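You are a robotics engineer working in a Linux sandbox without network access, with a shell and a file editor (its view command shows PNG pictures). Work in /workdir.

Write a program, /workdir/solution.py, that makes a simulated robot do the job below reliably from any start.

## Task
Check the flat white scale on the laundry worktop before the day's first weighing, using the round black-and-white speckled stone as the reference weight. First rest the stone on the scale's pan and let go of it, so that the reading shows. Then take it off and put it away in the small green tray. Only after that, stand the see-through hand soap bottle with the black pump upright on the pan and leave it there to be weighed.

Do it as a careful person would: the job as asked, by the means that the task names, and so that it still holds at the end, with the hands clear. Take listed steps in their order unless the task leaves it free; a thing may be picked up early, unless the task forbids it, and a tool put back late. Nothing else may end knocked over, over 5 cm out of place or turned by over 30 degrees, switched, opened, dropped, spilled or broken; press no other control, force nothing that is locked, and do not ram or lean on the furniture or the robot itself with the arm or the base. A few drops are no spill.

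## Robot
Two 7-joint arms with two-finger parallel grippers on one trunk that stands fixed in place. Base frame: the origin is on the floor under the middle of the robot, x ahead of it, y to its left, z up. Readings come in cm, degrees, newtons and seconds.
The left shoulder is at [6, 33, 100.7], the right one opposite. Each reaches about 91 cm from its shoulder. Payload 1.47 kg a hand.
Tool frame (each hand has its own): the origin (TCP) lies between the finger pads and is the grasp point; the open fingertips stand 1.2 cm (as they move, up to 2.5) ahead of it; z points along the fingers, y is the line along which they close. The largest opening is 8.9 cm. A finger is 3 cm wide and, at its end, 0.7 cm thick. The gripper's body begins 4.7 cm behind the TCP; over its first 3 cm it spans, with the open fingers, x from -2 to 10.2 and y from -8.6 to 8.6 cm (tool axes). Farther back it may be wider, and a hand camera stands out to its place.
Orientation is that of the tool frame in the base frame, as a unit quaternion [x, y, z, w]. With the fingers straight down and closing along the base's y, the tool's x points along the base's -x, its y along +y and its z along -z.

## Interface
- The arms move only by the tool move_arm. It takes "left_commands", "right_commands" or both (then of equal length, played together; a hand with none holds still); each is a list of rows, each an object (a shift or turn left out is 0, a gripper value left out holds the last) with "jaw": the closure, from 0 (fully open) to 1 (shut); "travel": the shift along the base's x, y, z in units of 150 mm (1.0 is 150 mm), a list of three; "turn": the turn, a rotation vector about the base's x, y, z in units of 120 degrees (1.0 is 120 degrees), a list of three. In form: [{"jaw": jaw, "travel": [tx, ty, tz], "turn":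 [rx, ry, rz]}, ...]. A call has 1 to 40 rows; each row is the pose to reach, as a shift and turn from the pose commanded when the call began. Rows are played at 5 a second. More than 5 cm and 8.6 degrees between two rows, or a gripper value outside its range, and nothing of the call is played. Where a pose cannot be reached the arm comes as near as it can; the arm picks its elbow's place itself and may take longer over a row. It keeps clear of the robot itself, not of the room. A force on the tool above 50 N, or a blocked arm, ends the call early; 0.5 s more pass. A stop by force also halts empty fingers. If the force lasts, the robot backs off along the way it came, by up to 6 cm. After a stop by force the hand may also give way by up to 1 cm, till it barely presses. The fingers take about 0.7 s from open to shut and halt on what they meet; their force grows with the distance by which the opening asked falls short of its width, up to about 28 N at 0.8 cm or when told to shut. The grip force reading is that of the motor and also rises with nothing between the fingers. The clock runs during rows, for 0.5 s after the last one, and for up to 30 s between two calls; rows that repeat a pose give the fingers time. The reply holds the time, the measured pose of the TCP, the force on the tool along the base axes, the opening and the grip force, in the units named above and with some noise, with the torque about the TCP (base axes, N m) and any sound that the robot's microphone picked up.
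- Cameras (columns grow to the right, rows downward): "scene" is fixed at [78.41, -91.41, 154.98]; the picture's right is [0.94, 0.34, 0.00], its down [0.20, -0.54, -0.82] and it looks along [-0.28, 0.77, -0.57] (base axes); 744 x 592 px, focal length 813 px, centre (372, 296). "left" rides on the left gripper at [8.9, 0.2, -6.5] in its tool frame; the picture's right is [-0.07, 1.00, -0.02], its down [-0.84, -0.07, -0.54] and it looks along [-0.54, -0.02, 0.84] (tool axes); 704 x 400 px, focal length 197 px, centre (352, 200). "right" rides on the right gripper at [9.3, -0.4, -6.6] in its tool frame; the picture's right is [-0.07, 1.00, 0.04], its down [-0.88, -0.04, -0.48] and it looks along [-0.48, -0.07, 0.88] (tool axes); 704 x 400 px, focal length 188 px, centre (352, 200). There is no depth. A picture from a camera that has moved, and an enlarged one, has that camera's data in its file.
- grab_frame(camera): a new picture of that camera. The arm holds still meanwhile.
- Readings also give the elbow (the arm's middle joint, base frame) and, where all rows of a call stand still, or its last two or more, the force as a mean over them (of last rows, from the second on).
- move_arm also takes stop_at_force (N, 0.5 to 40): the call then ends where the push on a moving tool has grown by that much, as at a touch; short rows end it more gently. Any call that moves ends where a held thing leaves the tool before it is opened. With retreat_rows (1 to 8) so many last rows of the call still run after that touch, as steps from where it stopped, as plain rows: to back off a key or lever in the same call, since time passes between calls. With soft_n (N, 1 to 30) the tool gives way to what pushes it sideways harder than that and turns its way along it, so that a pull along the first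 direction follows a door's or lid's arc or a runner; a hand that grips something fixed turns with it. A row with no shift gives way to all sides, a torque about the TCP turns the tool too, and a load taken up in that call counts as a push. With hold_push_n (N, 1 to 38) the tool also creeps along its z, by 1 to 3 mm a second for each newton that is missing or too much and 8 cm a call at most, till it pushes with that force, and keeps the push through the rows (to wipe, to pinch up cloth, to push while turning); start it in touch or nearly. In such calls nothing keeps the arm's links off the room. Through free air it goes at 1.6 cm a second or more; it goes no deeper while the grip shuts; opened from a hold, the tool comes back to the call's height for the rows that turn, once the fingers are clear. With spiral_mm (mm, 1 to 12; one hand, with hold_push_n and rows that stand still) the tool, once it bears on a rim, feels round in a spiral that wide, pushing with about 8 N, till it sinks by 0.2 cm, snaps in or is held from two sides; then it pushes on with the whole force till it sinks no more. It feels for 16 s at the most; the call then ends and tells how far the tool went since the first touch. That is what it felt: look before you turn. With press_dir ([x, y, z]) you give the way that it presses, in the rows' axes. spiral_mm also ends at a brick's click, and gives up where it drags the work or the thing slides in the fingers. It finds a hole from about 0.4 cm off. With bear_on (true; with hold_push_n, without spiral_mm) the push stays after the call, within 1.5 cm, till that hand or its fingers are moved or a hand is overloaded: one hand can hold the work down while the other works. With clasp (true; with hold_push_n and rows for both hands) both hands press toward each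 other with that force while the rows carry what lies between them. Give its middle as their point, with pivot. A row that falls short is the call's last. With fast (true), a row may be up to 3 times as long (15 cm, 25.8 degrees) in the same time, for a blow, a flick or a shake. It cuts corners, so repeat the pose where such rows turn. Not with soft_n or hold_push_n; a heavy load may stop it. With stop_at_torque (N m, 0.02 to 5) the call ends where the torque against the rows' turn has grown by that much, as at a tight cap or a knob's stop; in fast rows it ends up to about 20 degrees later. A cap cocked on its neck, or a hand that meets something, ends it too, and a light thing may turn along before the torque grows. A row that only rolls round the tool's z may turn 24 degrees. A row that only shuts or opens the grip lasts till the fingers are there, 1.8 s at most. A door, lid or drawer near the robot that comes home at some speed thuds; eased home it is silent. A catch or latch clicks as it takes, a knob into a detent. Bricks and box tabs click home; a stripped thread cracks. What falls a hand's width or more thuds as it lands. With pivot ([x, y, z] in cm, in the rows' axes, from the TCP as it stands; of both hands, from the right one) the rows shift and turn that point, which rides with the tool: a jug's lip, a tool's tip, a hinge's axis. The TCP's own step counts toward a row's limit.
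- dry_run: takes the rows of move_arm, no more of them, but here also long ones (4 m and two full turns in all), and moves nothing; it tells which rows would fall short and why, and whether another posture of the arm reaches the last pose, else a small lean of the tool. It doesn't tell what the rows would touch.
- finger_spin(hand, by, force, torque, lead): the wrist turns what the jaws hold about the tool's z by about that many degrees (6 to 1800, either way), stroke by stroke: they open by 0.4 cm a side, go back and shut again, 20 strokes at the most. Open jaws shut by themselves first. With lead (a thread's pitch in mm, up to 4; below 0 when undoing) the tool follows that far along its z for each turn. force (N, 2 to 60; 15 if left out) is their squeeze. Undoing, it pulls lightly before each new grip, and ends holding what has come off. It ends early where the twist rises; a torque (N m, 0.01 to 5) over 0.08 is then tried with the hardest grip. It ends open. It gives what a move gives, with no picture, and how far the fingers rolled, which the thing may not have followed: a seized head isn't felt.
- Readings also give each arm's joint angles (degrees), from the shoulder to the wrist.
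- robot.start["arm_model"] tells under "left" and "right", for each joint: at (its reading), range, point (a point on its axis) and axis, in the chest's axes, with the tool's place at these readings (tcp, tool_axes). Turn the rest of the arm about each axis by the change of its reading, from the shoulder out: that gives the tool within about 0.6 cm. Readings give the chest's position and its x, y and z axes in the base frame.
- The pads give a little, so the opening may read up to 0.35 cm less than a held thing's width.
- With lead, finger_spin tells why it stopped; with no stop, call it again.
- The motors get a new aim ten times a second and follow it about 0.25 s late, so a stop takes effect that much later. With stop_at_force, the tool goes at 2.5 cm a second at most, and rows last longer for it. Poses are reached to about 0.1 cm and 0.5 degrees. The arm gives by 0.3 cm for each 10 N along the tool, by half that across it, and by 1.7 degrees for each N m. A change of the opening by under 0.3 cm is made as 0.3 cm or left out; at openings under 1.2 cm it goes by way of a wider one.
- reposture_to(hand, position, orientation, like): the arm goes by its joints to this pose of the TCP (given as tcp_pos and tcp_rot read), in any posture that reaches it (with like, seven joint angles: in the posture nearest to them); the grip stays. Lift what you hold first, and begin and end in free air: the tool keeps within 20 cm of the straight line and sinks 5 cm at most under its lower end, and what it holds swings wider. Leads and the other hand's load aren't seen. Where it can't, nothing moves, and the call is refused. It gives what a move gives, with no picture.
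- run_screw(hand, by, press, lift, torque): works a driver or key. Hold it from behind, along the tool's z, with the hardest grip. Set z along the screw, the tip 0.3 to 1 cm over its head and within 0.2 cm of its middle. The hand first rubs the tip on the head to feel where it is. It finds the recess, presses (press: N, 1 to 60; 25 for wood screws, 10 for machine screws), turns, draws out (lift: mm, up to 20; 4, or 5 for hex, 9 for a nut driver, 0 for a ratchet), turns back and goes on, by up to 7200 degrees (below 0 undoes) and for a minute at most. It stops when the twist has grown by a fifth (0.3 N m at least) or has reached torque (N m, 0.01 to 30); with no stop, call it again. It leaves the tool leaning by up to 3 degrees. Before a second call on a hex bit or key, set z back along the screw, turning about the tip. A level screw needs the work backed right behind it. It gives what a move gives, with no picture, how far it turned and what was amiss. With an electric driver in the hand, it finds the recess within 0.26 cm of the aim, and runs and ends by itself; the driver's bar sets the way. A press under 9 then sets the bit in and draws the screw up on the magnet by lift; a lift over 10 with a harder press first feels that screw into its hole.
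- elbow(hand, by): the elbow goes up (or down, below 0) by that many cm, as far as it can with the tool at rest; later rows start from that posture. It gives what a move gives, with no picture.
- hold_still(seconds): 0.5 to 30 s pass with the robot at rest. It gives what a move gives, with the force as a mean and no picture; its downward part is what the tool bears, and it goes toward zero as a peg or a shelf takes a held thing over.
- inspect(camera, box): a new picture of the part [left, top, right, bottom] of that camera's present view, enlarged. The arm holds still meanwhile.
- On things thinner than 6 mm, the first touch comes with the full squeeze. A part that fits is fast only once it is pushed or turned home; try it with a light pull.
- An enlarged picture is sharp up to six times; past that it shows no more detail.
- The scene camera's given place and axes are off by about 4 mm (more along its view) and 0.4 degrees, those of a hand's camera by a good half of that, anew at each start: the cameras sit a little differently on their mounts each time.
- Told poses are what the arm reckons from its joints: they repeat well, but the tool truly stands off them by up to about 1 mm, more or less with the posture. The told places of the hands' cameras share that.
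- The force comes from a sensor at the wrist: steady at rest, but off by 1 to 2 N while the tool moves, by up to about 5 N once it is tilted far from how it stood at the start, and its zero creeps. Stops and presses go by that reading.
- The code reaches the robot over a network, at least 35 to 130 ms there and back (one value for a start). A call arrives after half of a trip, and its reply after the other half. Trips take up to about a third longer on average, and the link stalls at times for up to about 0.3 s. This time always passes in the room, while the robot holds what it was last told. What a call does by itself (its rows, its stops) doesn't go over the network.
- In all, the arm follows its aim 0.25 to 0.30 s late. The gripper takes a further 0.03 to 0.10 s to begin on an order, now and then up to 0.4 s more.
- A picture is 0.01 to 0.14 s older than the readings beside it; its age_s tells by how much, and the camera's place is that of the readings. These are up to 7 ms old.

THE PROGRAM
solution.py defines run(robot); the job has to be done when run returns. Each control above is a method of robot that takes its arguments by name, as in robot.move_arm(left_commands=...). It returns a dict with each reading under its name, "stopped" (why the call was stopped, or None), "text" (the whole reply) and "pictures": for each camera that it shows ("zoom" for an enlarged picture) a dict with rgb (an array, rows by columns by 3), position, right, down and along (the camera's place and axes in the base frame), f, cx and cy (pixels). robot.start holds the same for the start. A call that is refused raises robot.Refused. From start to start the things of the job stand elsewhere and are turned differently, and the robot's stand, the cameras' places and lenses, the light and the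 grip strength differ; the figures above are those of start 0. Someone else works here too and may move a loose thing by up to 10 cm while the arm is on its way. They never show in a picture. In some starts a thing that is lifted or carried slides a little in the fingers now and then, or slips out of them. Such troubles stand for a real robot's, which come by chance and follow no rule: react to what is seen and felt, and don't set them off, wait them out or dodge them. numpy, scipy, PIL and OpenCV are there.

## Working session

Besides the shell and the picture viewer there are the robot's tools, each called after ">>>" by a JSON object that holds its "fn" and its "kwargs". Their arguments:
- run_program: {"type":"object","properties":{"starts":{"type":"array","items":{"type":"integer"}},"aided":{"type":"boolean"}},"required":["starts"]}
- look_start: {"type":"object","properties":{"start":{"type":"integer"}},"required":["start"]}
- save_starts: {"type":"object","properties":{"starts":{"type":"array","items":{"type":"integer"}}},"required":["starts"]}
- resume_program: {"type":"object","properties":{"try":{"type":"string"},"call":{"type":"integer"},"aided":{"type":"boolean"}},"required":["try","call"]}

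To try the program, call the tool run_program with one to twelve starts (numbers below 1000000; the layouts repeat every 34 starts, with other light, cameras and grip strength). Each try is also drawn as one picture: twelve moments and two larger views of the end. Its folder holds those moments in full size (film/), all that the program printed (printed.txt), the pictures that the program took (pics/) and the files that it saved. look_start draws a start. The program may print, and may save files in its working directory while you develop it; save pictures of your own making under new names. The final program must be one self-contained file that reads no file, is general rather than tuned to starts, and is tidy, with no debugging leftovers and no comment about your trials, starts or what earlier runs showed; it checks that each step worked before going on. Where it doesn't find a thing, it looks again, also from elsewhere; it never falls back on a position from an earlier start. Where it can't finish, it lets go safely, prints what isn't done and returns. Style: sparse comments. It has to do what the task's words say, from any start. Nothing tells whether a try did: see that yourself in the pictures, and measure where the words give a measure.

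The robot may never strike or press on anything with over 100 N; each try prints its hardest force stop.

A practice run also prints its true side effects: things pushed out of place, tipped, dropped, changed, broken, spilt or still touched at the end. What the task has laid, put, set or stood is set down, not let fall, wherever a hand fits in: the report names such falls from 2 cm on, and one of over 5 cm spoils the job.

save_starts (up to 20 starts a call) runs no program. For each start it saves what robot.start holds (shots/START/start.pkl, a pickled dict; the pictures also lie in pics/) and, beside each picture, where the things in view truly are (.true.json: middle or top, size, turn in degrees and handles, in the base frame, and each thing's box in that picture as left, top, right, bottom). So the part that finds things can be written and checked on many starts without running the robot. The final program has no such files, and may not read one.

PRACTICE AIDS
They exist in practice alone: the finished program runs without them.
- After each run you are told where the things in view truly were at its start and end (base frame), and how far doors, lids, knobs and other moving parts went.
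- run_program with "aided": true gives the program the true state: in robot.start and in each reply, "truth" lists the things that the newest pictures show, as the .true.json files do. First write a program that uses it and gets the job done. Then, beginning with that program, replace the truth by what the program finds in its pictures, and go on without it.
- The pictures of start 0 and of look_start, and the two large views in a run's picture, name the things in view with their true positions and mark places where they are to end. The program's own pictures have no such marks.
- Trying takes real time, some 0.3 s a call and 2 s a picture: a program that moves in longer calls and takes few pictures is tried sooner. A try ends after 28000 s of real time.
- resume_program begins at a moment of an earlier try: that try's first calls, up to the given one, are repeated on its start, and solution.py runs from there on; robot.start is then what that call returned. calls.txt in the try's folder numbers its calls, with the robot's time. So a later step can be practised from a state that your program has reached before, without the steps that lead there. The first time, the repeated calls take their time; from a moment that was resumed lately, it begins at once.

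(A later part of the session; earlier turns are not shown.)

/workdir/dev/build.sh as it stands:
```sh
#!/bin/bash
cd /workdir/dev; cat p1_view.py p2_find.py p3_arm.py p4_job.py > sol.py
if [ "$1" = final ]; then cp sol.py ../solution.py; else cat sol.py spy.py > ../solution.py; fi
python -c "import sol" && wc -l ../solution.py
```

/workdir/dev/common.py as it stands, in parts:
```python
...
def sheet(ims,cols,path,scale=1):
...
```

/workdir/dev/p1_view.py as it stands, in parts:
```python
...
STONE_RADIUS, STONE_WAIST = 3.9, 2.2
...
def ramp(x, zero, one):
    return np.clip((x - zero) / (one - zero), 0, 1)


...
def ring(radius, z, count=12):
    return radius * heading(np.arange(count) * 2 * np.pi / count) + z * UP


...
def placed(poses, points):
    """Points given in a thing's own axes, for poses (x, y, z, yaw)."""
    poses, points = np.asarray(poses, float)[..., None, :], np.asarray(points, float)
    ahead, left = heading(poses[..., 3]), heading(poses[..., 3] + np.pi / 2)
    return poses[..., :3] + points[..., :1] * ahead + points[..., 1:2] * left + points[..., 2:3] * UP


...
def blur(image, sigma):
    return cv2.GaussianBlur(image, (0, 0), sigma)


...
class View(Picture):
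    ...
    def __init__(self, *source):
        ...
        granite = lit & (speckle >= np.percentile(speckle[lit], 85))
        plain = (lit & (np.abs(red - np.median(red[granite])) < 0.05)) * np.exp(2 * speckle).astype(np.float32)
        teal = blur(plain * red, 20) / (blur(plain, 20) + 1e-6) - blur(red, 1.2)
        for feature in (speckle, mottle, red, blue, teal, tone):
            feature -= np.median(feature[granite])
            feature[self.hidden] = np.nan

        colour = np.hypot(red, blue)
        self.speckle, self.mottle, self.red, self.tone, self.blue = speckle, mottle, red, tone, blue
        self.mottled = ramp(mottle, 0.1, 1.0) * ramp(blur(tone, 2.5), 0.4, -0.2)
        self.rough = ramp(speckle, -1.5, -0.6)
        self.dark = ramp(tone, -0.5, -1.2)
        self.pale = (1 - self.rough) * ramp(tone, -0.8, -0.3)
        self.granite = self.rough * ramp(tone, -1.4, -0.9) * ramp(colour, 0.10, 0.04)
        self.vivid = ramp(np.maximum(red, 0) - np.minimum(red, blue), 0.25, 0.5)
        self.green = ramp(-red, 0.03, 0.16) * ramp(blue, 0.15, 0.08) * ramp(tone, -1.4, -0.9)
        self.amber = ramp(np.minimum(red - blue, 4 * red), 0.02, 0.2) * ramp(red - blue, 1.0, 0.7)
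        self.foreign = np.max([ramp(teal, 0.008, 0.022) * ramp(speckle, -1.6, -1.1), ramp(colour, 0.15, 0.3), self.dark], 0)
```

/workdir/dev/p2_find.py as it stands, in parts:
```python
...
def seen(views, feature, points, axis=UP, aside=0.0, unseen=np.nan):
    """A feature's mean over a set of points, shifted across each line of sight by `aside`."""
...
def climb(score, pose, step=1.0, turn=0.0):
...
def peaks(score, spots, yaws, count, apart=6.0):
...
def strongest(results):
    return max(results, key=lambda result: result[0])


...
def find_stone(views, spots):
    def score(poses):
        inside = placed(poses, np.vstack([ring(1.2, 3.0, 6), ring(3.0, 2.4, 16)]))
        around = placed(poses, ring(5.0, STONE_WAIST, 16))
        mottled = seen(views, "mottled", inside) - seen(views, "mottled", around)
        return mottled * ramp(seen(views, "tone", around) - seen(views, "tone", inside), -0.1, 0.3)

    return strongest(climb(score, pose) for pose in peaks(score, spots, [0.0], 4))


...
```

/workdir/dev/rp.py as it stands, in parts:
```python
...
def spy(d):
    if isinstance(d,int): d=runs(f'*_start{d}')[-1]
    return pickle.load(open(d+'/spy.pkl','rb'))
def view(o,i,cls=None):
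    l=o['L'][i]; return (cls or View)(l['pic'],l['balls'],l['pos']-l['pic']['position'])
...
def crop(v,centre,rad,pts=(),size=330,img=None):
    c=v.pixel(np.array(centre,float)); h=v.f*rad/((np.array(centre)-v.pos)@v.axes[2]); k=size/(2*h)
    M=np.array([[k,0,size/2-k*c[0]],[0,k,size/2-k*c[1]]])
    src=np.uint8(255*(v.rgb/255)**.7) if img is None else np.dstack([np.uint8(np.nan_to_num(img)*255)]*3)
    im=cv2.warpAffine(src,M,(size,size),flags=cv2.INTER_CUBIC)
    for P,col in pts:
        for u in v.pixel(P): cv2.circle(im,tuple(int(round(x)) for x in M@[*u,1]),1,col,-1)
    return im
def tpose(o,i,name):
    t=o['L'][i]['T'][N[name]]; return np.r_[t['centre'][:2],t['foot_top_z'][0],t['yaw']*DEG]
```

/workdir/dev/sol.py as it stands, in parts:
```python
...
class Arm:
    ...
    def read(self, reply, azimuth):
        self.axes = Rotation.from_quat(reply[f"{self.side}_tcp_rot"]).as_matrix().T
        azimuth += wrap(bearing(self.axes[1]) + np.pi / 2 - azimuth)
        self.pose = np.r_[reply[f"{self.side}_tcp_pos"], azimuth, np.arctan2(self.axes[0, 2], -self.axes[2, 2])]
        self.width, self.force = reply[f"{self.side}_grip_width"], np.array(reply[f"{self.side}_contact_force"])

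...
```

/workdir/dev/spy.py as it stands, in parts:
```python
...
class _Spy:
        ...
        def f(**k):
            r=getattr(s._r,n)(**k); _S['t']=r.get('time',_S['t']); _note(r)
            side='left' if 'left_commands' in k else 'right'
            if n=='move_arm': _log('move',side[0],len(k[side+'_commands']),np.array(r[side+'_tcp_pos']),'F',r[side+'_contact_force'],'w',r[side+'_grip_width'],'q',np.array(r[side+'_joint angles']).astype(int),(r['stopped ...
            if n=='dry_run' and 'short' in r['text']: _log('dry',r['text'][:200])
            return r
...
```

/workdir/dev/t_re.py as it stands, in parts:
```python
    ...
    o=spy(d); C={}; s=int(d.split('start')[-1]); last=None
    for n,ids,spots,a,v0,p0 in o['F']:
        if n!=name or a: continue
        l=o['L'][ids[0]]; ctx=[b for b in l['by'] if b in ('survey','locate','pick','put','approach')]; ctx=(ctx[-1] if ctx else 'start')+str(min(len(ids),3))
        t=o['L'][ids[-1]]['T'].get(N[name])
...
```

```bash
cd /workdir/dev && python - <<'EOF'
s=open('p1_view.py').read()
s=s.replace("self.speckle, self.mottle, self.red, self.tone, self.blue = speckle, mottle, red, tone, blue","self.speckle, self.red, self.tone = speckle, red, tone")
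s=s.replace("        self.mottled = ramp(mottle, 0.1, 1.0) * ramp(blur(tone, 2.5), 0.4, -0.2)\n","""        dense = ramp(speckle + ramp(self.f / reach, 7, 11), 0, 0.5)
        self.mottled = dense * ramp(mottle, 0, 0.8) * ramp(blur(tone, 2.5), 0.4, -0.2)
""")
open('p1_view.py','w').write(s)
s=open('p2_find.py').read()
a=s.index("        inside = placed(poses, np.vstack([ring(1.2, 3.0"); b=s.index("    return strongest(climb(score, pose) for pose in peaks(score, spots, [0.0], 4))")
s=s[:a]+'''        inside = placed(poses, np.vstack([ring(1.2, 3.2, 6), ring(3.0, 2.5, 16)]))
        return seen(views, "mottled", inside) - seen(views, "mottled", placed(poses, ring(5.0, STONE_WAIST, 16)))

'''+s[b:]
open('p2_find.py','w').write(s)
s=open('t_re.py').read()
s=s.replace("    for n,ids,spots,a,v0,p0 in o['F']:","    for n,ids,spots,a,v0,p0 in [(f[0],j,*f[2:]) for f in o['F'] for j in ([f[1][:1],f[1][1:]] if len(f[1])==2 else [f[1]])]:").replace("+str(min(len(ids),3))","+('S' if l['pic']['f']>400 else '')")
open('t_re.py','w').write(s)
EOF
./build.sh; for n in stone tray scale; do python t_re.py $n 014; done; python - <<'EOF'
from rp import *
o=spy(4); V=[view(o,i) for i in (3,4,5,6)]; p=tpose(o,6,'scale')
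sheet([crop(v,p[:3],18,size=220,img=g) for k in (0,1) for v in V for g in [[None,v.pale][k]]],4,'a.png')
EOF
```

```text
1065 ../solution.py
startS 6 score [0.78 0.79 0.82] low 0 fw -0.38±1.37 lat 0.75±0.45 worst [(7, 0, 0.78, 3.0), (6, 0, 0.81, 2.3), (3, 0, 0.83, 1.2)] lowest [(7, 0), (4, 0), (6, 0)]
survey 14 score [0.61 0.65 0.75] low 0 fw 0.15±0.40 lat -0.24±0.48 worst [(5, 33, 0.72, 1.3), (6, 46, 0.61, 1.0), (4, 8, 0.86, 0.9)] lowest [(6, 46), (6, 41), (3, 33)]
locate 54 score [0.45 0.7  0.83] low 0 fw -0.72±1.46 lat 1.37±11.68 worst [(6, 52, 0.52, 64.6), (6, 60, 0.45, 56.9), (5, 62, 0.73, 4.2)] lowest [(6, 60), (6, 52), (7, 42)]
pick 12 score [0.82 0.83 0.91] low 0 fw 0.20±0.28 lat -0.12±0.29 worst [(3, 12, 0.84, 0.8), (2, 12, 0.9, 0.6), (2, 25, 0.82, 0.6)] lowest [(2, 25), (4, 31), (3, 12)]
picknear 12 score [0.76 0.77 0.91] low 0 fw 0.10±0.30 lat -0.22±0.40 worst [(7, 13, 0.76, 0.8), (3, 13, 0.87, 0.7), (2, 13, 0.89, 0.7)] lowest [(4, 32), (7, 13), (2, 26)]
locateS 28 score [0.31 0.71 0.78] low 0 fw 3.06±14.27 lat -0.59±1.54 worst [(6, 53, 0.31, 55.0), (6, 61, 0.32, 54.6), (5, 39, 0.73, 1.8)] lowest [(6, 53), (6, 61), (5, 55)]
put 12 score [-1.  -1.  -0.5] low 11 fw 2.15±0.00 lat 0.85±0.00 worst [(7, 46, 0.75, 2.3)] lowest [(4, 60), (4, 58), (4, 50)]
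putS 12 score [0.31 0.37 0.79] low 0 fw 8.77±20.34 lat -1.16±2.19 worst [(6, 57, 0.33, 54.6), (6, 59, 0.31, 54.6), (3, 63, 0.8, 1.6)] lowest [(6, 59), (6, 57), (7, 49)]
startS 6 score [0.57 0.59 0.66] low 0 fw 0.38±1.28 lat 0.50±0.67 worst [(7, 0, 0.57, 2.1), (3, 0, 0.69, 2.0), (4, 0, 0.67, 1.7)] lowest [(7, 0), (6, 0), (5, 0)]
survey 14 score [0.58 0.62 0.67] low 0 fw 0.14±0.15 lat 0.05±0.12 worst [(4, 8, 0.74, 0.5), (4, 3, 0.71, 0.4), (4, 39, 0.67, 0.3)] lowest [(3, 33), (5, 33), (3, 3)]
locate 54 score [0.17 0.33 0.52] low 17 fw 0.07±0.33 lat -0.05±0.25 worst [(7, 50, 0.51, 1.4), (7, 31, 0.59, 1.1), (6, 39, 0.55, 0.8)] lowest [(3, 21), (6, 12), (3, 18)]
locateS 54 score [0.29 0.45 0.59] low 1 fw -0.42±0.78 lat -0.18±0.38 worst [(3, 32, 0.46, 2.9), (3, 39, 0.46, 1.8), (3, 43, 0.45, 1.8)] lowest [(6, 40), (6, 53), (7, 32)]
put 36 score [-1.  -1.   0.6] low 15 fw 0.05±1.85 lat -0.81±2.01 worst [(6, 56, 0.41, 11.3), (3, 29, 0.54, 3.3), (2, 29, 0.79, 3.0)] lowest [(6, 58), (4, 58), (4, 50)]
putS 36 score [0.4  0.45 0.64] low 1 fw -0.36±0.90 lat -0.11±0.38 worst [(3, 30, 0.66, 2.9), (5, 28, 0.65, 2.0), (3, 63, 0.45, 1.8)] lowest [(5, 17), (7, 49), (6, 57)]
survey 14 score [0.27 0.78 0.85] low 1 fw 0.10±0.12 lat 0.08±0.23 worst [(4, 8, 0.88, 0.6), (4, 39, 0.92, 0.4), (2, 3, 0.84, 0.3)] lowest [(4, 3), (6, 46), (6, 3)]
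locate 54 score [0.28 0.64 0.83] low 2 fw 0.01±0.15 lat -0.01±0.20 worst [(7, 31, 0.4, 0.7), (5, 31, 0.54, 0.5), (2, 8, 0.81, 0.5)] lowest [(4, 37), (6, 39), (7, 31)]
locateS 54 score [0.34 0.53 0.81] low 1 fw -0.13±0.40 lat -0.14±0.45 worst [(3, 9, 0.46, 1.6), (3, 39, 0.53, 1.2), (3, 47, 0.53, 1.2)] lowest [(2, 32), (4, 15), (2, 9)]
put 36 score [-1.   -1.    0.29] low 25 fw 0.14±0.47 lat -0.04±0.35 worst [(7, 27, 0.45, 1.2), (2, 16, 0.51, 1.0), (6, 35, 0.52, 0.7)] lowest [(2, 44), (3, 64), (7, 14)]
putS 36 score [0.23 0.37 0.82] low 4 fw -0.12±0.40 lat 0.04±0.42 worst [(3, 15, 0.52, 1.7), (3, 63, 0.54, 1.2), (2, 15, 0.44, 1.1)] lowest [(6, 57), (4, 21), (3, 30)]
startS 4 score [0.49 0.54 0.8 ] low 0 fw 0.13±1.19 lat 0.60±0.31 worst [(4, 0, 0.95, 1.8), (7, 0, 0.49, 1.5), (6, 0, 0.65, 1.1)] lowest [(7, 0), (6, 0), (5, 0)]
```

View /workdir/dev/a.png

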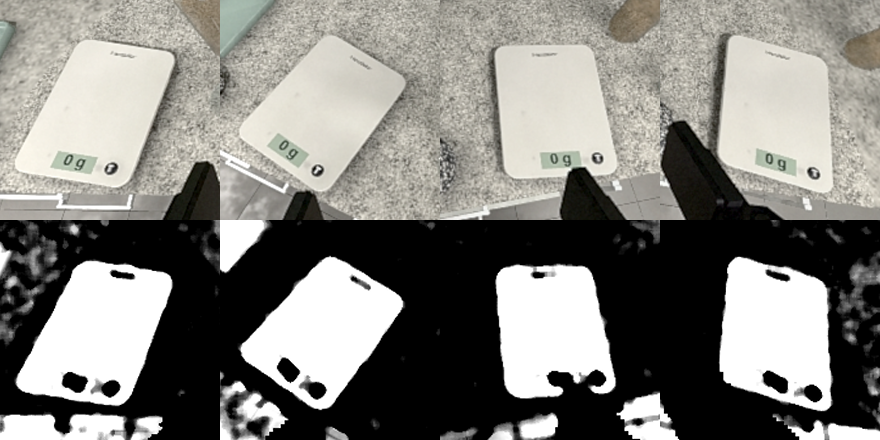

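```bash
cd /workdir/dev && cat build.sh && cat p1_view.py p2_find.py
```

```text
#!/bin/bash
cd /workdir/dev; cat p1_view.py p2_find.py p3_arm.py p4_job.py > sol.py
if [ "$1" = final ]; then cp sol.py ../solution.py; else cat sol.py spy.py > ../solution.py; fi
python -c "import sol" && wc -l ../solution.py
"""Check the scale with the stone, put the stone in the tray, stand the soap bottle on the pan.

Lengths are in cm and angles in radians, in the robot's base frame.
"""
from collections import namedtuple
from contextlib import suppress
from itertools import product

import cv2
import numpy as np
from scipy.spatial.transform import Rotation

UP = np.array([0.0, 0.0, 1.0])
DEG = np.pi / 180
NO_BALLS = np.zeros((0, 4))

OPEN, REACH = 8.9, 64.2
USUAL_LEVEL = 90.0
WORKTOP_DEPTH = 60.0
SCALE_HALF, SCALE_HEIGHT, PAN_OFFSET = (11.0, 8.5), 1.8, 1.8
DISPLAY = (-8.4, 0.25, SCALE_HEIGHT)
TRAY_HALF, TRAY_HEIGHT, TRAY_FLOOR = (7.5, 5.5), 1.6, 0.4
STONE_RADIUS, STONE_WAIST = 3.9, 2.2
BOTTLE_RADIUS, BOTTLE_HEIGHT, NOZZLE_LENGTH = 2.9, 20.7, 4.8


# ---------------------------------------------------------------- geometry

def ramp(x, zero, one):
    return np.clip((x - zero) / (one - zero), 0, 1)


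def wrap(angle):
    return (angle + np.pi) % (2 * np.pi) - np.pi


def norm(v):
    return np.sqrt(np.einsum("...i,...i", v, v))


def unit(v):
    return v / np.maximum(norm(v), 1e-9)[..., None]


def heading(angle):
    return np.stack([np.cos(angle), np.sin(angle), np.zeros_like(angle)], -1)


def bearing(v):
    return np.arctan2(v[..., 1], v[..., 0])


def lattice(*axes):
    return np.array(list(product(*map(np.atleast_1d, axes))), float)


def ring(radius, z, count=12):
    return radius * heading(np.arange(count) * 2 * np.pi / count) + z * UP


def border(half, grow, z):
    along = np.linspace(-0.8, 0.8, 5)
    a, b = half[0] + grow, half[1] + grow
    return np.vstack([lattice(a * along, [-b, b], z), lattice([-a, a], b * along, z)])


def placed(poses, points):
    """Points given in a thing's own axes, for poses (x, y, z, yaw)."""
    poses, points = np.asarray(poses, float)[..., None, :], np.asarray(points, float)
    ahead, left = heading(poses[..., 3]), heading(poses[..., 3] + np.pi / 2)
    return poses[..., :3] + points[..., :1] * ahead + points[..., 1:2] * left + points[..., 2:3] * UP


def relative(pose, points):
    axes = np.array([heading(pose[3]), heading(pose[3] + np.pi / 2), UP])
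    return (np.asarray(points)[..., :3] - pose[:3]) @ axes.T


# ---------------------------------------------------------------- pictures

def blur(image, sigma):
    return cv2.GaussianBlur(image, (0, 0), sigma)


def roughness(light, sigma, window):
    """Log contrast of a pattern that varies in both directions, so that plain edges don't count."""
    grain = np.sqrt(np.maximum(cv2.cornerMinEigenVal(blur(light, sigma), 3), 1e-8))
    coded = np.clip(np.log(grain) * 30 + 280, 0, 255).astype(np.uint8)
    return cv2.medianBlur(coded, window).astype(np.float32) / 30


class Picture:
    def __init__(self, pic, robot_balls=NO_BALLS, error=0.0):
        self.pos = np.array(pic["position"], float) + error
        self.axes = np.array([pic["right"], pic["down"], pic["along"]], float)
        self.f, self.centre = pic["f"], np.array([pic["cx"], pic["cy"]]) - 0.5
        self.rgb = np.asarray(pic["rgb"], np.float32)
        self.light = np.log(self.rgb.mean(2) + 10)
        rows, cols = np.indices(self.light.shape)
        self.rays = unit((np.dstack([cols, rows]) - self.centre) / self.f @ self.axes[:2] + self.axes[2])
        offsets, radii = robot_balls[:, :3] - self.pos, robot_balls[:, 3] + 0.3
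        cones = np.where(norm(offsets) > radii + 1.7, np.sqrt(np.abs(norm(offsets) ** 2 - radii ** 2)), np.inf)
        coarse = (self.rays[1::3, 1::3] @ offsets.T > cones).any(-1)
        self.hidden = cv2.resize(np.uint8(coarse), self.light.shape[::-1]) > 0

    def pixel(self, points):
        d = (np.asarray(points) - self.pos) @ self.axes.T
        uv = self.centre + self.f * d[..., :2] / np.maximum(d[..., 2:], 1e-3)
        return np.clip(uv, -1e4, 1e4)

    def sample(self, image, points):
        """The image's values where the points show; NaN outside it."""
        uv = self.pixel(points).astype(np.float32)
        rows = uv.reshape(-1, uv.shape[-2], 2)
        parts = [cv2.remap(image, rows[i:i + 30000], None, cv2.INTER_LINEAR, borderValue=np.nan)
                 for i in range(0, len(rows), 30000)]
        return np.concatenate(parts).reshape(uv.shape[:-1])


class View(Picture):
    """A picture's features, relative to the granite; NaN where the robot hides the room."""

    def __init__(self, *source):
        super().__init__(*source)
        reach = (USUAL_LEVEL - self.pos[2]) / np.minimum(self.rays[..., 2], -1e-3)
        speckle = roughness(self.light, 0.6, 7)
        mottle = np.where(self.f / reach > 7, roughness(self.light, 1.8, 11) + 0.6, roughness(self.light, 1.1, 7))
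        soft = np.log(blur(self.rgb, 1.2) + 10)
        red, blue, tone = soft[..., 0] - soft[..., 1], soft[..., 2] - soft[..., 1], blur(self.light, 0.7)

        ground = self.pos + self.rays * reach[..., None]
        lit = ~self.hidden & (norm(ground[..., :2]) < 140) & (blur(tone, 3) > np.percentile(tone, 90) - 1.0)
        if lit.sum() < 500:
            lit[:] = True
        granite = lit & (speckle >= np.percentile(speckle[lit], 85))
        plain = (lit & (np.abs(red - np.median(red[granite])) < 0.05)) * np.exp(2 * speckle).astype(np.float32)
        teal = blur(plain * red, 20) / (blur(plain, 20) + 1e-6) - blur(red, 1.2)
        for feature in (speckle, mottle, red, blue, teal, tone):
            feature -= np.median(feature[granite])
            feature[self.hidden] = np.nan

        colour = np.hypot(red, blue)
        self.speckle, self.red, self.tone = speckle, red, tone
        dense = ramp(speckle + ramp(self.f / reach, 7, 11), 0, 0.5)
        self.mottled = dense * ramp(mottle, 0, 0.8) * ramp(blur(tone, 2.5), 0.4, -0.2)
        self.rough = ramp(speckle, -1.5, -0.6)
        self.dark = ramp(tone, -0.5, -1.2)
        self.pale = (1 - self.rough) * ramp(tone, -0.8, -0.3)
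        self.granite = self.rough * ramp(tone, -1.4, -0.9) * ramp(colour, 0.10, 0.04)
        self.vivid = ramp(np.maximum(red, 0) - np.minimum(red, blue), 0.25, 0.5)
        self.green = ramp(-red, 0.03, 0.16) * ramp(blue, 0.15, 0.08) * ramp(tone, -1.4, -0.9)
        self.amber = ramp(np.minimum(red - blue, 4 * red), 0.02, 0.2) * ramp(red - blue, 1.0, 0.7)
        self.foreign = np.max([ramp(teal, 0.008, 0.022) * ramp(speckle, -1.6, -1.1), ramp(colour, 0.15, 0.3), self.dark], 0)


# ---------------------------------------------------------------- finding things

def seen(views, feature, points, axis=UP, aside=0.0, unseen=np.nan):
    """A feature's mean over a set of points, shifted across each line of sight by `aside`."""
    total = count = 0
    for view in views:
        at = points + aside * unit(np.cross(axis, points[..., :1, :] - view.pos)) if aside else points
        value = view.sample(getattr(view, feature), at)
        total, count = total + np.nan_to_num(value), count + np.isfinite(value)
    shown = (count > 0).sum(-1)
    mean = (total / np.maximum(count, 1)).sum(-1) / np.maximum(shown, 1)
    return np.where(shown > 0.4 * points.shape[-2], mean, unseen)


def climb(score, pose, step=1.0, turn=0.0):
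    moves = lattice([0, -1, 1], [0, -1, 1], 0, [0, -turn, turn] if turn else 0)
    for _ in range(40):
        trials = pose + step * moves
        values = np.nan_to_num(score(trials), nan=-1.0)
        pose = trials[values.argmax()]
        if values.argmax() == 0:
            step /= 2
            if step < 0.06:
                break
    return values.max(), pose


def peaks(score, spots, yaws, count, apart=6.0):
    poses = np.vstack([np.c_[spots, np.full(len(spots), yaw)] for yaw in yaws])
    values = np.nan_to_num(score(poses), nan=-1.0)
    for _ in range(count):
        pose = poses[values.argmax()]
        values[norm(poses[:, :2] - pose[:2]) < apart] = -2.0
        yield pose


def strongest(results):
    return max(results, key=lambda result: result[0])


def find_scale(views, spots):
    """The yaw points from the display to the pan."""
    def part(poses, feature, points, **options):
        return seen(views, feature, placed(poses, points + SCALE_HEIGHT * UP), **options)

    def slab(poses):
        face = np.vstack([border(SCALE_HALF, -1.0, 0), lattice([-3, 2, 7], [-4, 4], 0)])
        return part(poses, "pale", face) * part(poses, "rough", border(SCALE_HALF, 1.0, 0))

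    def controls(poses):
        button = np.array([-8.5, -5.4, 0.0])
        spot = part(poses, "tone", button + ring(1.5, 0)) - part(poses, "tone", button + ring(0.6, 0, 8))
        window = (part(poses, "red", lattice([-10.3, -6.4], [-2, 0, 2], 0))
                  - part(poses, "red", lattice([-9, -7.8], [-2.2, -1.6, 2.1, 2.7], 0)))
        return np.nan_to_num(np.tanh(1.5 * spot)) + np.nan_to_num(np.tanh(12 * window))

    def whole(poses):
        return slab(poses) * (0.4 + 0.3 * controls(poses))

    slabs = [climb(slab, pose, turn=0.1)[1] for pose in peaks(slab, spots, np.arange(12) * 15 * DEG, 4)]
    return strongest(climb(whole, pose + [0, 0, 0, flip], turn=0.1) for pose in slabs for flip in (0, np.pi))


def shows_weight(picture, scale):
    """Whether the writing in the display is wider than "0 g"."""
    cells = lattice(np.linspace(-0.8, 0.8, 17), np.linspace(-3.2, 3.2, 65), 0) + DISPLAY
    light = picture.sample(np.where(picture.hidden, np.nan, picture.light), placed(scale, cells)).reshape(17, 65)
    inked = np.flatnonzero((light < np.median(light) - 0.3).sum(0) >= 2)
    return len(inked) > 0 and np.ptp(inked) > 34


def find_tray(views, spots):
    def score(poses, gap=0.5):
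        def part(feature, points):
            return seen(views, feature, placed(poses, points))
        inner, outer = (np.vstack([border(TRAY_HALF, grow, z) for z in (0.3, TRAY_HEIGHT)]) for grow in (-gap, gap))
        step = part("green", np.vstack([inner, lattice([-5.5, 5.5], [-3, -1, 1, 3], 1.0)])) - part("green", outer)
        return step * ramp(part("rough", border(TRAY_HALF, 2.0, 0.5)), 0.1, 0.5)

    rough = peaks(lambda poses: score(poses, 1.2), spots, np.arange(12) * 15 * DEG, 3)
    return strongest(climb(score, pose, turn=0.12) for pose in rough)


def find_stone(views, spots):
    def score(poses):
        inside = placed(poses, np.vstack([ring(1.2, 3.2, 6), ring(3.0, 2.5, 16)]))
        return seen(views, "mottled", inside) - seen(views, "mottled", placed(poses, ring(5.0, STONE_WAIST, 16)))

    return strongest(climb(score, pose) for pose in peaks(score, spots, [0.0], 4))


def stone_outline(first, second, pose):
    """The stone's rim, as the border of what two pictures disagree about on the ground."""
    ticks = np.arange(-9, 9, 0.05)
    grid = (pose[:3] + lattice(ticks, ticks, 0)).reshape(len(ticks), len(ticks), 3)

    def mismatch(rise):
        a, b = (picture.sample(picture.light, grid + rise * UP) for picture in (first, second))
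        both = np.isfinite(a + b)
        a, b = (both * (blur(g, 0.9) - blur(g, 4)) for g in (np.where(both, a, 4), np.where(both, b, 4)))
        return np.minimum(blur((a - b) ** 2, 1) / (blur(a * a + b * b, 1) + 0.003), 1)

    rise = min(np.arange(-0.6, 0.61, 0.06), key=lambda r: mismatch(r).mean())
    angles, radii = np.arange(180) * 2 * DEG, np.arange(0, 8.5, 0.05)
    cells = (heading(angles)[:, None, 1::-1] * radii[:, None] - ticks[0]) / 0.05
    polar = cv2.remap(blur(mismatch(rise), 2.5), cells.astype(np.float32), None, cv2.INTER_LINEAR)
    inside = ramp(polar, 0.3, 0.65)
    step = cv2.filter2D(inside, -1, np.r_[np.ones(10), 0, -np.ones(10)][None] / 10)
    waves = np.array([np.ones(180)] + [f(k * angles) for k in (1, 2, 3, 4) for f in (np.cos, np.sin)])

    def sharpness(shapes):
        at = np.clip(np.rint(shapes @ waves / 0.05).astype(int), 0, len(radii) - 1)
        return step[np.arange(180), at].mean(-1) - 0.5 * (shapes[..., 5:] ** 2).sum(-1)

    shifts, ovals = np.arange(-2.4, 2.5, 0.3), [-0.3, 0, 0.3]
    shapes = lattice([3.9, 4.3, 4.7], shifts, shifts, ovals, ovals, 0, 0, 0, 0)
    shape = shapes[sharpness(shapes).argmax()]
    for size in np.repeat([0.12, 0.05, 0.02], 15):
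        shapes = shape + size * np.vstack([np.zeros(9), np.eye(9), -np.eye(9)])
        shape = shapes[sharpness(shapes).argmax()]
    shade = pose[:3] + rise * UP + (shape @ waves - 0.1)[:, None] * heading(angles)
    eye = np.where((heading(angles) @ (second.pos - first.pos) > 0)[:, None], first.pos, second.pos)
    rim = shade + (eye - shade) * (STONE_WAIST - rise) / (eye - shade)[:, 2:]
    return sharpness(shape), rim


def find_bottle(views, spots, lying=False):
    """When it lies, the yaw points from its foot to the pump."""
    def part(poses, feature, points, aside=0.0, unseen=np.nan):
        if lying:
            points = points[:, ::-1] + BOTTLE_RADIUS * UP
        return seen(views, feature, placed(poses, points), heading(poses[:, None, 3]) if lying else UP, aside, unseen)

    def flanks(poses, feature, heights, radius):
        return sum(part(poses, feature, lattice(0, 0, heights), aside) for aside in (-radius, radius)) / 2

    def score(poses):
        body, neck = np.arange(0.5, 12, 1.5), [16.2, 17.0, 17.8]
        soap = flanks(poses, "amber", body, 2.1) - 0.8 * flanks(poses, "amber", body, 3.3)
        collar = np.nan_to_num(flanks(poses, "dark", neck, 0.8) - 0.8 * flanks(poses, "dark", neck, 2.0), nan=0.25)
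        pump = 0.75 * collar + 0.25 * part(poses, "dark", lattice(0, 0, [19.7, 20.3]), unseen=0.4)
        return np.maximum(soap, 0) * (0.15 + 0.85 * pump) * (1 - 0.5 * part(poses, "dark", lattice(0, 0, body)))

    def fit(poses):
        inner, outer = (np.vstack([ring(1.3 + grow, 15.9 - grow, 24), ring(1.0 + grow, 20.6 + grow, 24)])
                        for grow in (-0.1, 0.15))
        return part(poses, "dark", inner, unseen=0.0) - 0.8 * part(poses, "dark", outer, unseen=0.0) + 0.15 * score(poses)

    yaws = np.arange(36) * 10 * DEG if lying else [0.0]
    value, pose = strongest(climb(score, pose, turn=0.08 * lying) for pose in peaks(score, spots, yaws, 6, 3.0))
    nearby = pose[:3] + lattice(np.arange(-2, 2.1, 0.2), np.arange(-2, 2.1, 0.2), 0)
    return value, climb(fit, next(peaks(fit, nearby, pose[3:], 1)), 0.1)[1]


def find_dispensers(views, spots, facing):
    """Canisters on stands, each by the place of its white spout."""
    def canister(poses):
        def vivid(points, unseen):
            return seen(views, "vivid", placed(poses, points), unseen=unseen)
        front = vivid(lattice(6, [-6, -4, 3, 4.5, 6], [17.5, 19, 20.5]), np.nan)
        return front - vivid(lattice(6, [-5, 0, 5], 14), 0.0) - 0.5 * vivid(lattice(5, [-8.5, 8.5], [17.5, 20]), 0.0)

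    def whole(poses):
        spout = placed(poses, lattice(0, 0, np.linspace(14.5, 18.5, 5)))
        on = sum(seen(views, "tone", spout, UP, aside) for aside in (-0.45, 0.0, 0.45)) / 3
        beside = sum(seen(views, "tone", spout, UP, aside) for aside in (-1.4, 1.4)) / 2
        lever = seen(views, "dark", placed(poses, lattice(1, [-3.5, -2, -0.5], 21.8)), unseen=0.5)
        return np.sqrt(canister(poses).clip(0)) * (0.2 + 0.6 * np.tanh(2 * (on - beside)) + 0.2 * lever)

    def refine(pose):
        nearby = placed(pose, lattice(np.arange(-4, 4.1, 0.5), np.arange(-3, 3.1, 0.5), 0))
        return climb(whole, next(peaks(whole, nearby, [facing], 1)), 0.4)

    return [refine(pose) for pose in peaks(canister, spots, [facing], 3, 13.0)]


def find_clutter(views, grid, free):
    """Patches that every view sees as unlike the granite, as (pose, half size, height)."""
    filled, heights = free.copy(), np.zeros(free.shape)
    for z in np.arange(0.5, 12):
        looks = np.array([view.sample(view.foreign, grid + z * UP) for view in views])
        count = np.isfinite(looks).sum(0)
        filled &= (count >= 2) & (np.nansum(looks, 0) > 0.65 * count) & (np.nan_to_num(looks, nan=1).min(0) > 0.1)
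        heights += filled
    count, labels = cv2.connectedComponents(cv2.medianBlur(np.uint8(heights > 0), 5))
    patches = []
    for patch in (labels == label for label in range(1, count)):
        if patch.sum() >= 25:
            centre, size, angle = cv2.minAreaRect(np.float32(grid[patch][:, :2]))
            patches.append((np.r_[centre, grid[0, 0, 2], angle * DEG], np.divide(size, 2), np.percentile(heights[patch], 80)))
    return patches


def find_edge(views, level):
    """The worktop's frame: on its front edge, with x toward the wall."""
    grid = lattice(np.arange(-90.0, 150), np.arange(-150.0, 150), level).reshape(240, 300, 3)
    points, votes = [], []
    for view in views:
        granite = view.sample(view.granite, grid)
        clear = np.isfinite(granite) & (norm(grid - view.pos) < 2.2 * (view.pos[2] - level))
        points.append(grid[clear])
        votes.append(cv2.morphologyEx(np.nan_to_num(granite), cv2.MORPH_OPEN, np.ones((5, 5)))[clear])
    points, votes = np.concatenate(points), np.concatenate(votes)
    results, at = [], np.arange(20, 100)
    for angle in np.arange(-135, 136) * DEG:
        total = np.cumsum(np.bincount(np.clip(points @ heading(angle), 0, 120).astype(int), votes, 121))
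        step = total[at + 4] + total[at + 12] - 2 * total[at] - 3 * (total[at] - total[at - 20])
        results.append((step.max(), np.r_[(at[step.argmax()] + 1) * heading(angle) + level * UP, angle]))
    return strongest(results)[1]


def grain(view, worktop, lateral, rise=0.0):
    """The granite's pattern as if seen from above, four cells to the cm."""
    cells = np.dstack([*np.meshgrid(np.arange(3, 38, 0.25), lateral + np.arange(-35, 35, 0.25)), np.full((280, 140), rise)])
    tone = view.sample(view.tone, placed(worktop, cells))
    return np.sign(np.nan_to_num(blur(tone, 1.0) - blur(tone, 3.0)))


def find_level(views, worktop, lateral):
    def agreement(rise):
        patterns = [grain(view, worktop, lateral, rise) for view in views]
        return sum((a * b).sum() for a, b in zip(patterns, patterns[1:]))

    rise = max(np.arange(-6, 6.1, 0.4), key=agreement)
    return worktop[2] + max(rise + np.arange(-0.3, 0.31, 0.05), key=agreement)


def scene_error(scene, views, worktop, lateral):
    """The shift that makes the scene camera agree with the hand's views."""
    pattern = sum(grain(view, worktop, lateral) for view in views)
    match = cv2.matchTemplate(pattern, grain(scene, worktop, lateral)[18:-18, 18:-18], cv2.TM_CCORR)
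    _, best, _, at = cv2.minMaxLoc(match)
    shift = placed(worktop, [np.r_[np.subtract(at, 18) / 4, 0]])[0] - worktop[:3]
    return shift * (best > 4 * match.std())


def camera_error(shots, width):
    """How far a hand's camera sits from its told place, in tool axes, from the fingers' edges."""
    edges, outward = [], []
    for side in (-1, 1):
        inner = side * width / 2
        for points, way in ((lattice(np.linspace(-1.1, 1.1, 6), inner, 1.2), (0, -side, 1)),
                            (lattice(-1.58, inner, np.linspace(-2, 0.8, 6)), (-1, -side, 0)),
                            (lattice(1.45, inner + side * np.linspace(0.15, 0.45, 4), 1.12), (0.7, 0, 0.7)),
                            (lattice(1.58, inner + side * 0.6, np.linspace(0.4, 0.8, 4)), (0, side, 0))):
            edges.append(points)
            outward.append(0.05 * np.tile(way, (len(points), 1)))
    edges, outward = np.vstack(edges), np.vstack(outward)
    error = np.zeros(3)
    for step in (0.1, 0.02):
        errors = error + step * lattice(*[np.arange(-8, 9)] * 3)
        contrast = 0
        for picture, tcp, axes in shots:
            light = blur(picture.light, 0.7)
            bright, dark = (picture.sample(light, tcp + (edges + way - errors[:, None]) @ axes)
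                            for way in (outward, -outward))
            contrast += np.tanh(np.nan_to_num(bright - dark)).mean(1) / len(shots)
        error = errors[np.argmax(contrast - 0.03 * norm(errors) ** 2)]
    return error + [0.15, 0, -0.1] if np.max(contrast) > 0.15 else np.zeros(3)
```

```bash
cd /workdir/dev && cat p3_arm.py
```

```text
# ---------------------------------------------------------------- the room and the arms
# A tool pose is (x, y, z, azimuth, tilt): the fingers point down and lean by the tilt toward the
# azimuth, which is also the camera's side. Moving bodies are sets of balls (x, y, z, radius).

class Setback(Exception):
    pass


CAMERA, WRIST = np.array([9.1, 0.0, -6.5]), np.array([-7.6, 0.0, -24.7])


def balls(centres, radius):
    return np.concatenate([centres, np.broadcast_to(radius, centres.shape[:-1])[..., None]], -1)


def tool_axes(poses):
    ahead, cos, sin = heading(poses[..., 3]), np.cos(poses[..., 4:]), np.sin(poses[..., 4:])
    return np.stack([ahead * cos + UP * sin, np.cross(ahead, UP), ahead * sin - UP * cos], -2)


def shifted(poses, ahead=0.0, left=0.0, up=0.0):
    return np.concatenate([placed(poses, [[ahead, left, up]])[..., 0, :], poses[..., 3:]], -1)


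def finger_tip(width):
    return np.sqrt(5.5 ** 2 - (width / 2 - 0.9) ** 2) - 3.0


def hand_balls(width):
    pad, tip = width / 2, finger_tip(width)
    half = np.vstack([lattice([-1.1, 0, 1.1], pad + 0.35, tip - 0.4, 0.4),
                      lattice([-0.8, 0.8], pad + 0.6, [tip - 1.4, tip - 2.9], 0.75),
                      [(0, pad + 0.9, tip - 4.5, 1.6), (0, pad / 2 + 4.3, -5.2, 1.8), (0, 7, -7.2, 1.7),
                       (0, 3, -7.8, 2.6), (0, 2.5, -12.5, 3.8)]])
    middle = [(0, 0, -7.8, 2.6), (-3, 0, -11, 2.6), (9.8, 0, -8.2, 2.7), (6.5, 0, -11, 1.8),
              (0, 0, -18, 4.8), (0, 0, -25.5, 5.2), (*WRIST, 6.5)]
    return np.vstack([half, half * [1, -1, 1, 1], middle])


def solid(pose, low, high, rounding=0.0):
    """A box between two corners in a pose's own axes, with its upright edges rounded."""
    low, high = np.array(low, float), np.array(high, float)
    return np.r_[placed(pose, [(low + high) / 2])[0], pose[3]], (high - low) / 2 - rounding * (1 - UP), rounding


def column(pose, radius, bottom, top):
    return solid(pose, (-radius, -radius, bottom), (radius, radius, top), radius)


def gap(body, pose, half, rounding):
    def distance(a, b):
        return np.sqrt(np.maximum(a, 0) ** 2 + np.maximum(b, 0) ** 2) + np.minimum(np.maximum(a, b), 0)

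    x, y, z = np.moveaxis(np.abs(relative(pose, body)) - half, -1, 0)
    return (distance(distance(x, y) - rounding, z) - body[..., 3]).min(-1)


class Room:
    def __init__(self, worktop):
        self.worktop, self.things, self.lying = worktop, {}, False
        self.dispensers, self.clutter = [], []

    def solids(self, without=None):
        parts = [solid(self.worktop, (-1, -300, -90), (WORKTOP_DEPTH, 300, 0)),
                 solid(self.worktop, (WORKTOP_DEPTH - 5, -300, 0), (100, 300, 200)),
                 solid(self.worktop, (10, -300, 52), (100, 300, 200))]  # wall cabinets with a door ajar
        for spout in self.dispensers:
            parts += [solid(spout, (-1.5, -1.8, 13), (8, 1.8, 21), 1.5), solid(spout, (-0.5, -5, 20.5), (2.5, 2, 23)),
                      solid(spout, (4.5, -8.8, 0), (30, 8.8, 40))]
        return parts + self.clutter + [part for name in self.things if name != without for part in self.shape(name)]

    def shape(self, name):
        pose = self.things[name]
        if name == "scale":
            (a, b), top = SCALE_HALF, SCALE_HEIGHT
            return [solid(pose, (-a, -b, -5), (a, b, top), 2.0)]
        if name == "tray":
            (a, b), top = TRAY_HALF, TRAY_HEIGHT
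            return [solid(pose + [0, 0, 0, flip], low, (a, b, top))
                    for flip in (0, np.pi) for low in ((a - 0.6, -b, -5), (-a, b - 0.6, -5))]
        if name == "stone":
            return [column(pose, STONE_RADIUS + 0.3, -5, 2 * STONE_WAIST)]
        if self.lying:
            return [solid(pose, (0, -4, -5), (BOTTLE_HEIGHT, 4, 7))]
        return [column(pose, BOTTLE_RADIUS + 0.6, -5, 19), column(pose, NOZZLE_LENGTH + 0.3, 18.5, BOTTLE_HEIGHT + 0.5)]

    def grounded(self, points):
        """The points dropped onto the scale, the tray's floor or the worktop."""
        points = np.array(points, float)
        points[..., 2] = self.worktop[2]
        for name, half, height in (("scale", SCALE_HALF, SCALE_HEIGHT), ("tray", TRAY_HALF, TRAY_FLOOR)):
            if name in self.things:
                points[..., 2] += height * (np.abs(relative(self.things[name], points)[..., :2]) < half).all(-1)
        return points

    def seat(self, target):
        return self.grounded(placed(self.things[target], [[PAN_OFFSET * (target == "scale"), 0, 0]])[0])

    def spots(self, centre, radius, step):
        spots = placed(self.worktop, lattice(np.arange(0, WORKTOP_DEPTH - 6, step), np.arange(-150, 150, step), 0))
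        return spots[norm(spots[:, :2] - centre[:2]) < radius]


class Arm:
    def __init__(self, robot, side):
        self.robot, self.side, self.load, self.camera_error = robot, side, NO_BALLS, np.zeros(3)
        start = robot.start
        self.shoulder = np.add(start["chest position"], start["arm_model"][side]["point"][0])
        roll = start[f"{side}_joint angles"][6] * DEG
        self.read(start, bearing(start[f"{side}_tcp_pos"] - self.shoulder) - roll)

    def read(self, reply, azimuth):
        self.axes = Rotation.from_quat(reply[f"{self.side}_tcp_rot"]).as_matrix().T
        azimuth += wrap(bearing(self.axes[1]) + np.pi / 2 - azimuth)
        self.pose = np.r_[reply[f"{self.side}_tcp_pos"], azimuth, np.arctan2(self.axes[0, 2], -self.axes[2, 2])]
        self.width, self.force = reply[f"{self.side}_grip_width"], np.array(reply[f"{self.side}_contact_force"])

    def body(self, poses, width, load):
        axes, hand = tool_axes(poses), np.vstack([hand_balls(width), load])
        span = poses[..., :3] + WRIST @ axes - self.shoulder
        along = np.clip(norm(span) / 2 - 172 / norm(span), -29, 29)[..., None]
        upper = along * unit(span) + np.sqrt(29.8 ** 2 - along ** 2) * unit(UP - unit(span) * unit(span)[..., 2:])
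        links = np.stack([upper * 0.6] + [upper + (span - upper) * k for k in (0, 0.25, 0.5, 0.75)], -2)
        return np.concatenate([balls(self.shoulder + links + 2 * UP, [8, 9, 8, 7, 6.5]),
                               balls(poses[..., None, :3] + hand[:, :3] @ axes, hand[:, 3])], -2)

    def risk(self, poses, solids, width=OPEN, load=NO_BALLS):
        """A cost of nearness to things and to the arm's limits, and by how much either is overstepped."""
        body = self.body(poses, width, load)
        gaps = np.stack([gap(body, *part) for part in solids], -1)
        tool = poses[..., :3] - self.shoulder
        wrist = tool + WRIST @ tool_axes(poses)
        twist = np.abs(poses[..., 3] - bearing(tool))
        room = np.minimum(norm(wrist[..., :2]) + 5, np.minimum(norm(wrist), norm(tool[..., :2]))) - 23
        excess = np.max([-gaps.min(-1), norm(wrist) - REACH, -room, 10 * (twist - 170 * DEG)], 0).clip(0)
        strain = 3 * ramp(norm(wrist), REACH - 6, REACH) ** 2 + 4 * ramp(room, 10, 0) ** 2
        strain += 0.3 * twist ** 2 * (1 + 2 * np.abs(poses[..., 4]))
        return 6 * (ramp(gaps, 4, 0) ** 3).sum(-1) + strain + 25 * excess, excess

    def route(self, goal, solids, ceiling):
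        """A way to the goal by two via poses that keeps a load's underside below the ceiling if it can."""
        def price(vias):
            nodes = np.insert(vias, [0, 2], [self.pose, goal], 1)
            legs = np.diff(nodes, axis=1)
            poses = nodes[:, :3, None] + legs[:, :, None] * np.linspace(0, 1, 10)[:, None]
            cost, excess = self.risk(poses, solids, self.width, self.load)
            if len(self.load):
                underside = poses[..., 2] + ((self.load[:, :3] @ tool_axes(poses))[..., 2] - self.load[:, 3]).min(-1)
                cost += 2 * np.tanh((underside - ceiling).clip(0) / 2)
            lengths = norm(legs * [1, 1, 1, 12, 12])
            total = ((lengths + lengths ** 2 / 50) * (1 + cost.mean(-1))).sum(-1) + cost.max((1, 2))
            return total + 100 * excess.max((1, 2)), excess.reshape(len(vias), -1)

        straight = self.pose + (goal - self.pose) * lattice([0, 0.33], [0.67, 1])[..., None]
        outward = unit((self.pose[:3] + goal[:3] - 2 * self.shoulder) * (1 - UP))
        vias = np.vstack([straight + np.r_[out * outward + up * UP, 0, 0]
                          for out in (0, -8, 8) for up in (0, 2.5, 7, 14, 24)])
        random = np.random.default_rng(0)
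        for size in (5, 4, 3, 2, 1, 0.5):
            best = vias[np.argsort(price(vias)[0])[:3]]
            vias = np.vstack([best, *(best + size * random.normal(size=(12, 3, 2, 5)) * [1, 1, 0.6, 0.04, 0.02])])
        total, excess = price(vias)
        excess = excess[total.argmin()]
        if excess.max() > max(excess[0], excess[-1]) + 0.5:
            raise Setback("no clear way for the arm")
        return [*vias[total.argmin()], goal]

    def commands(self, poses):
        rows, last = [], np.array([0, 0, 0, 1.0])
        for pose in poses:
            quat = Rotation.from_matrix(tool_axes(pose).T @ self.axes).as_quat()
            last = quat if quat @ last >= 0 else -quat
            turn = 2 * np.arctan2(norm(last[:3]), last[3]) * unit(last[:3])
            rows.append({"travel": ((pose - self.pose)[:3] / 15).tolist(), "turn": (turn / (120 * DEG)).tolist()})
        return {f"{self.side}_commands": rows}

    def divided(self, path, step, turn):
        poses = [self.pose]
        for node in path:
            leg = node - poses[-1]
            count = int(max(norm(leg[:3]) / step, norm(leg[3:]) / turn)) + 1
            poses += list(np.linspace(poses[-1], node, count + 1)[1:])
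        return poses[1:]

    def reaches(self, path):
        return "short" not in self.robot.dry_run(**self.commands(self.divided(path, 20, 35 * DEG)))["text"]

    def follow(self, path, step=3.5, touch=None):
        """With `touch` (N) it stops at that force, and tells whether it did."""
        poses = self.divided(path, step, 7.5 * DEG)
        guard = {"stop_at_force": touch} if touch else {}
        for first in range(0, len(poses), 40):
            part = poses[first:first + 40]
            reply = self.robot.move_arm(**self.commands(part), **guard)
            self.read(reply, part[len(part) // 2][3])
            if reply["stopped"] and touch:
                return True
            if reply["stopped"] or norm((self.pose - part[-1]) * [1, 1, 1, 12, 12]) > 1.0:
                raise Setback(reply["stopped"] or "the arm fell short")
        return False

    def grip(self, width):
        jaws = np.clip(1 - np.linspace(self.width, width, 5)[1:] / OPEN, 0, 1).tolist()
        rows = [{"jaw": jaw} for jaw in jaws + jaws[-1:]]
        self.read(self.robot.move_arm(**{f"{self.side}_commands": rows}), self.pose[3])

    def settle(self):
        self.read(self.robot.hold_still(seconds=0.5), self.pose[3])
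```

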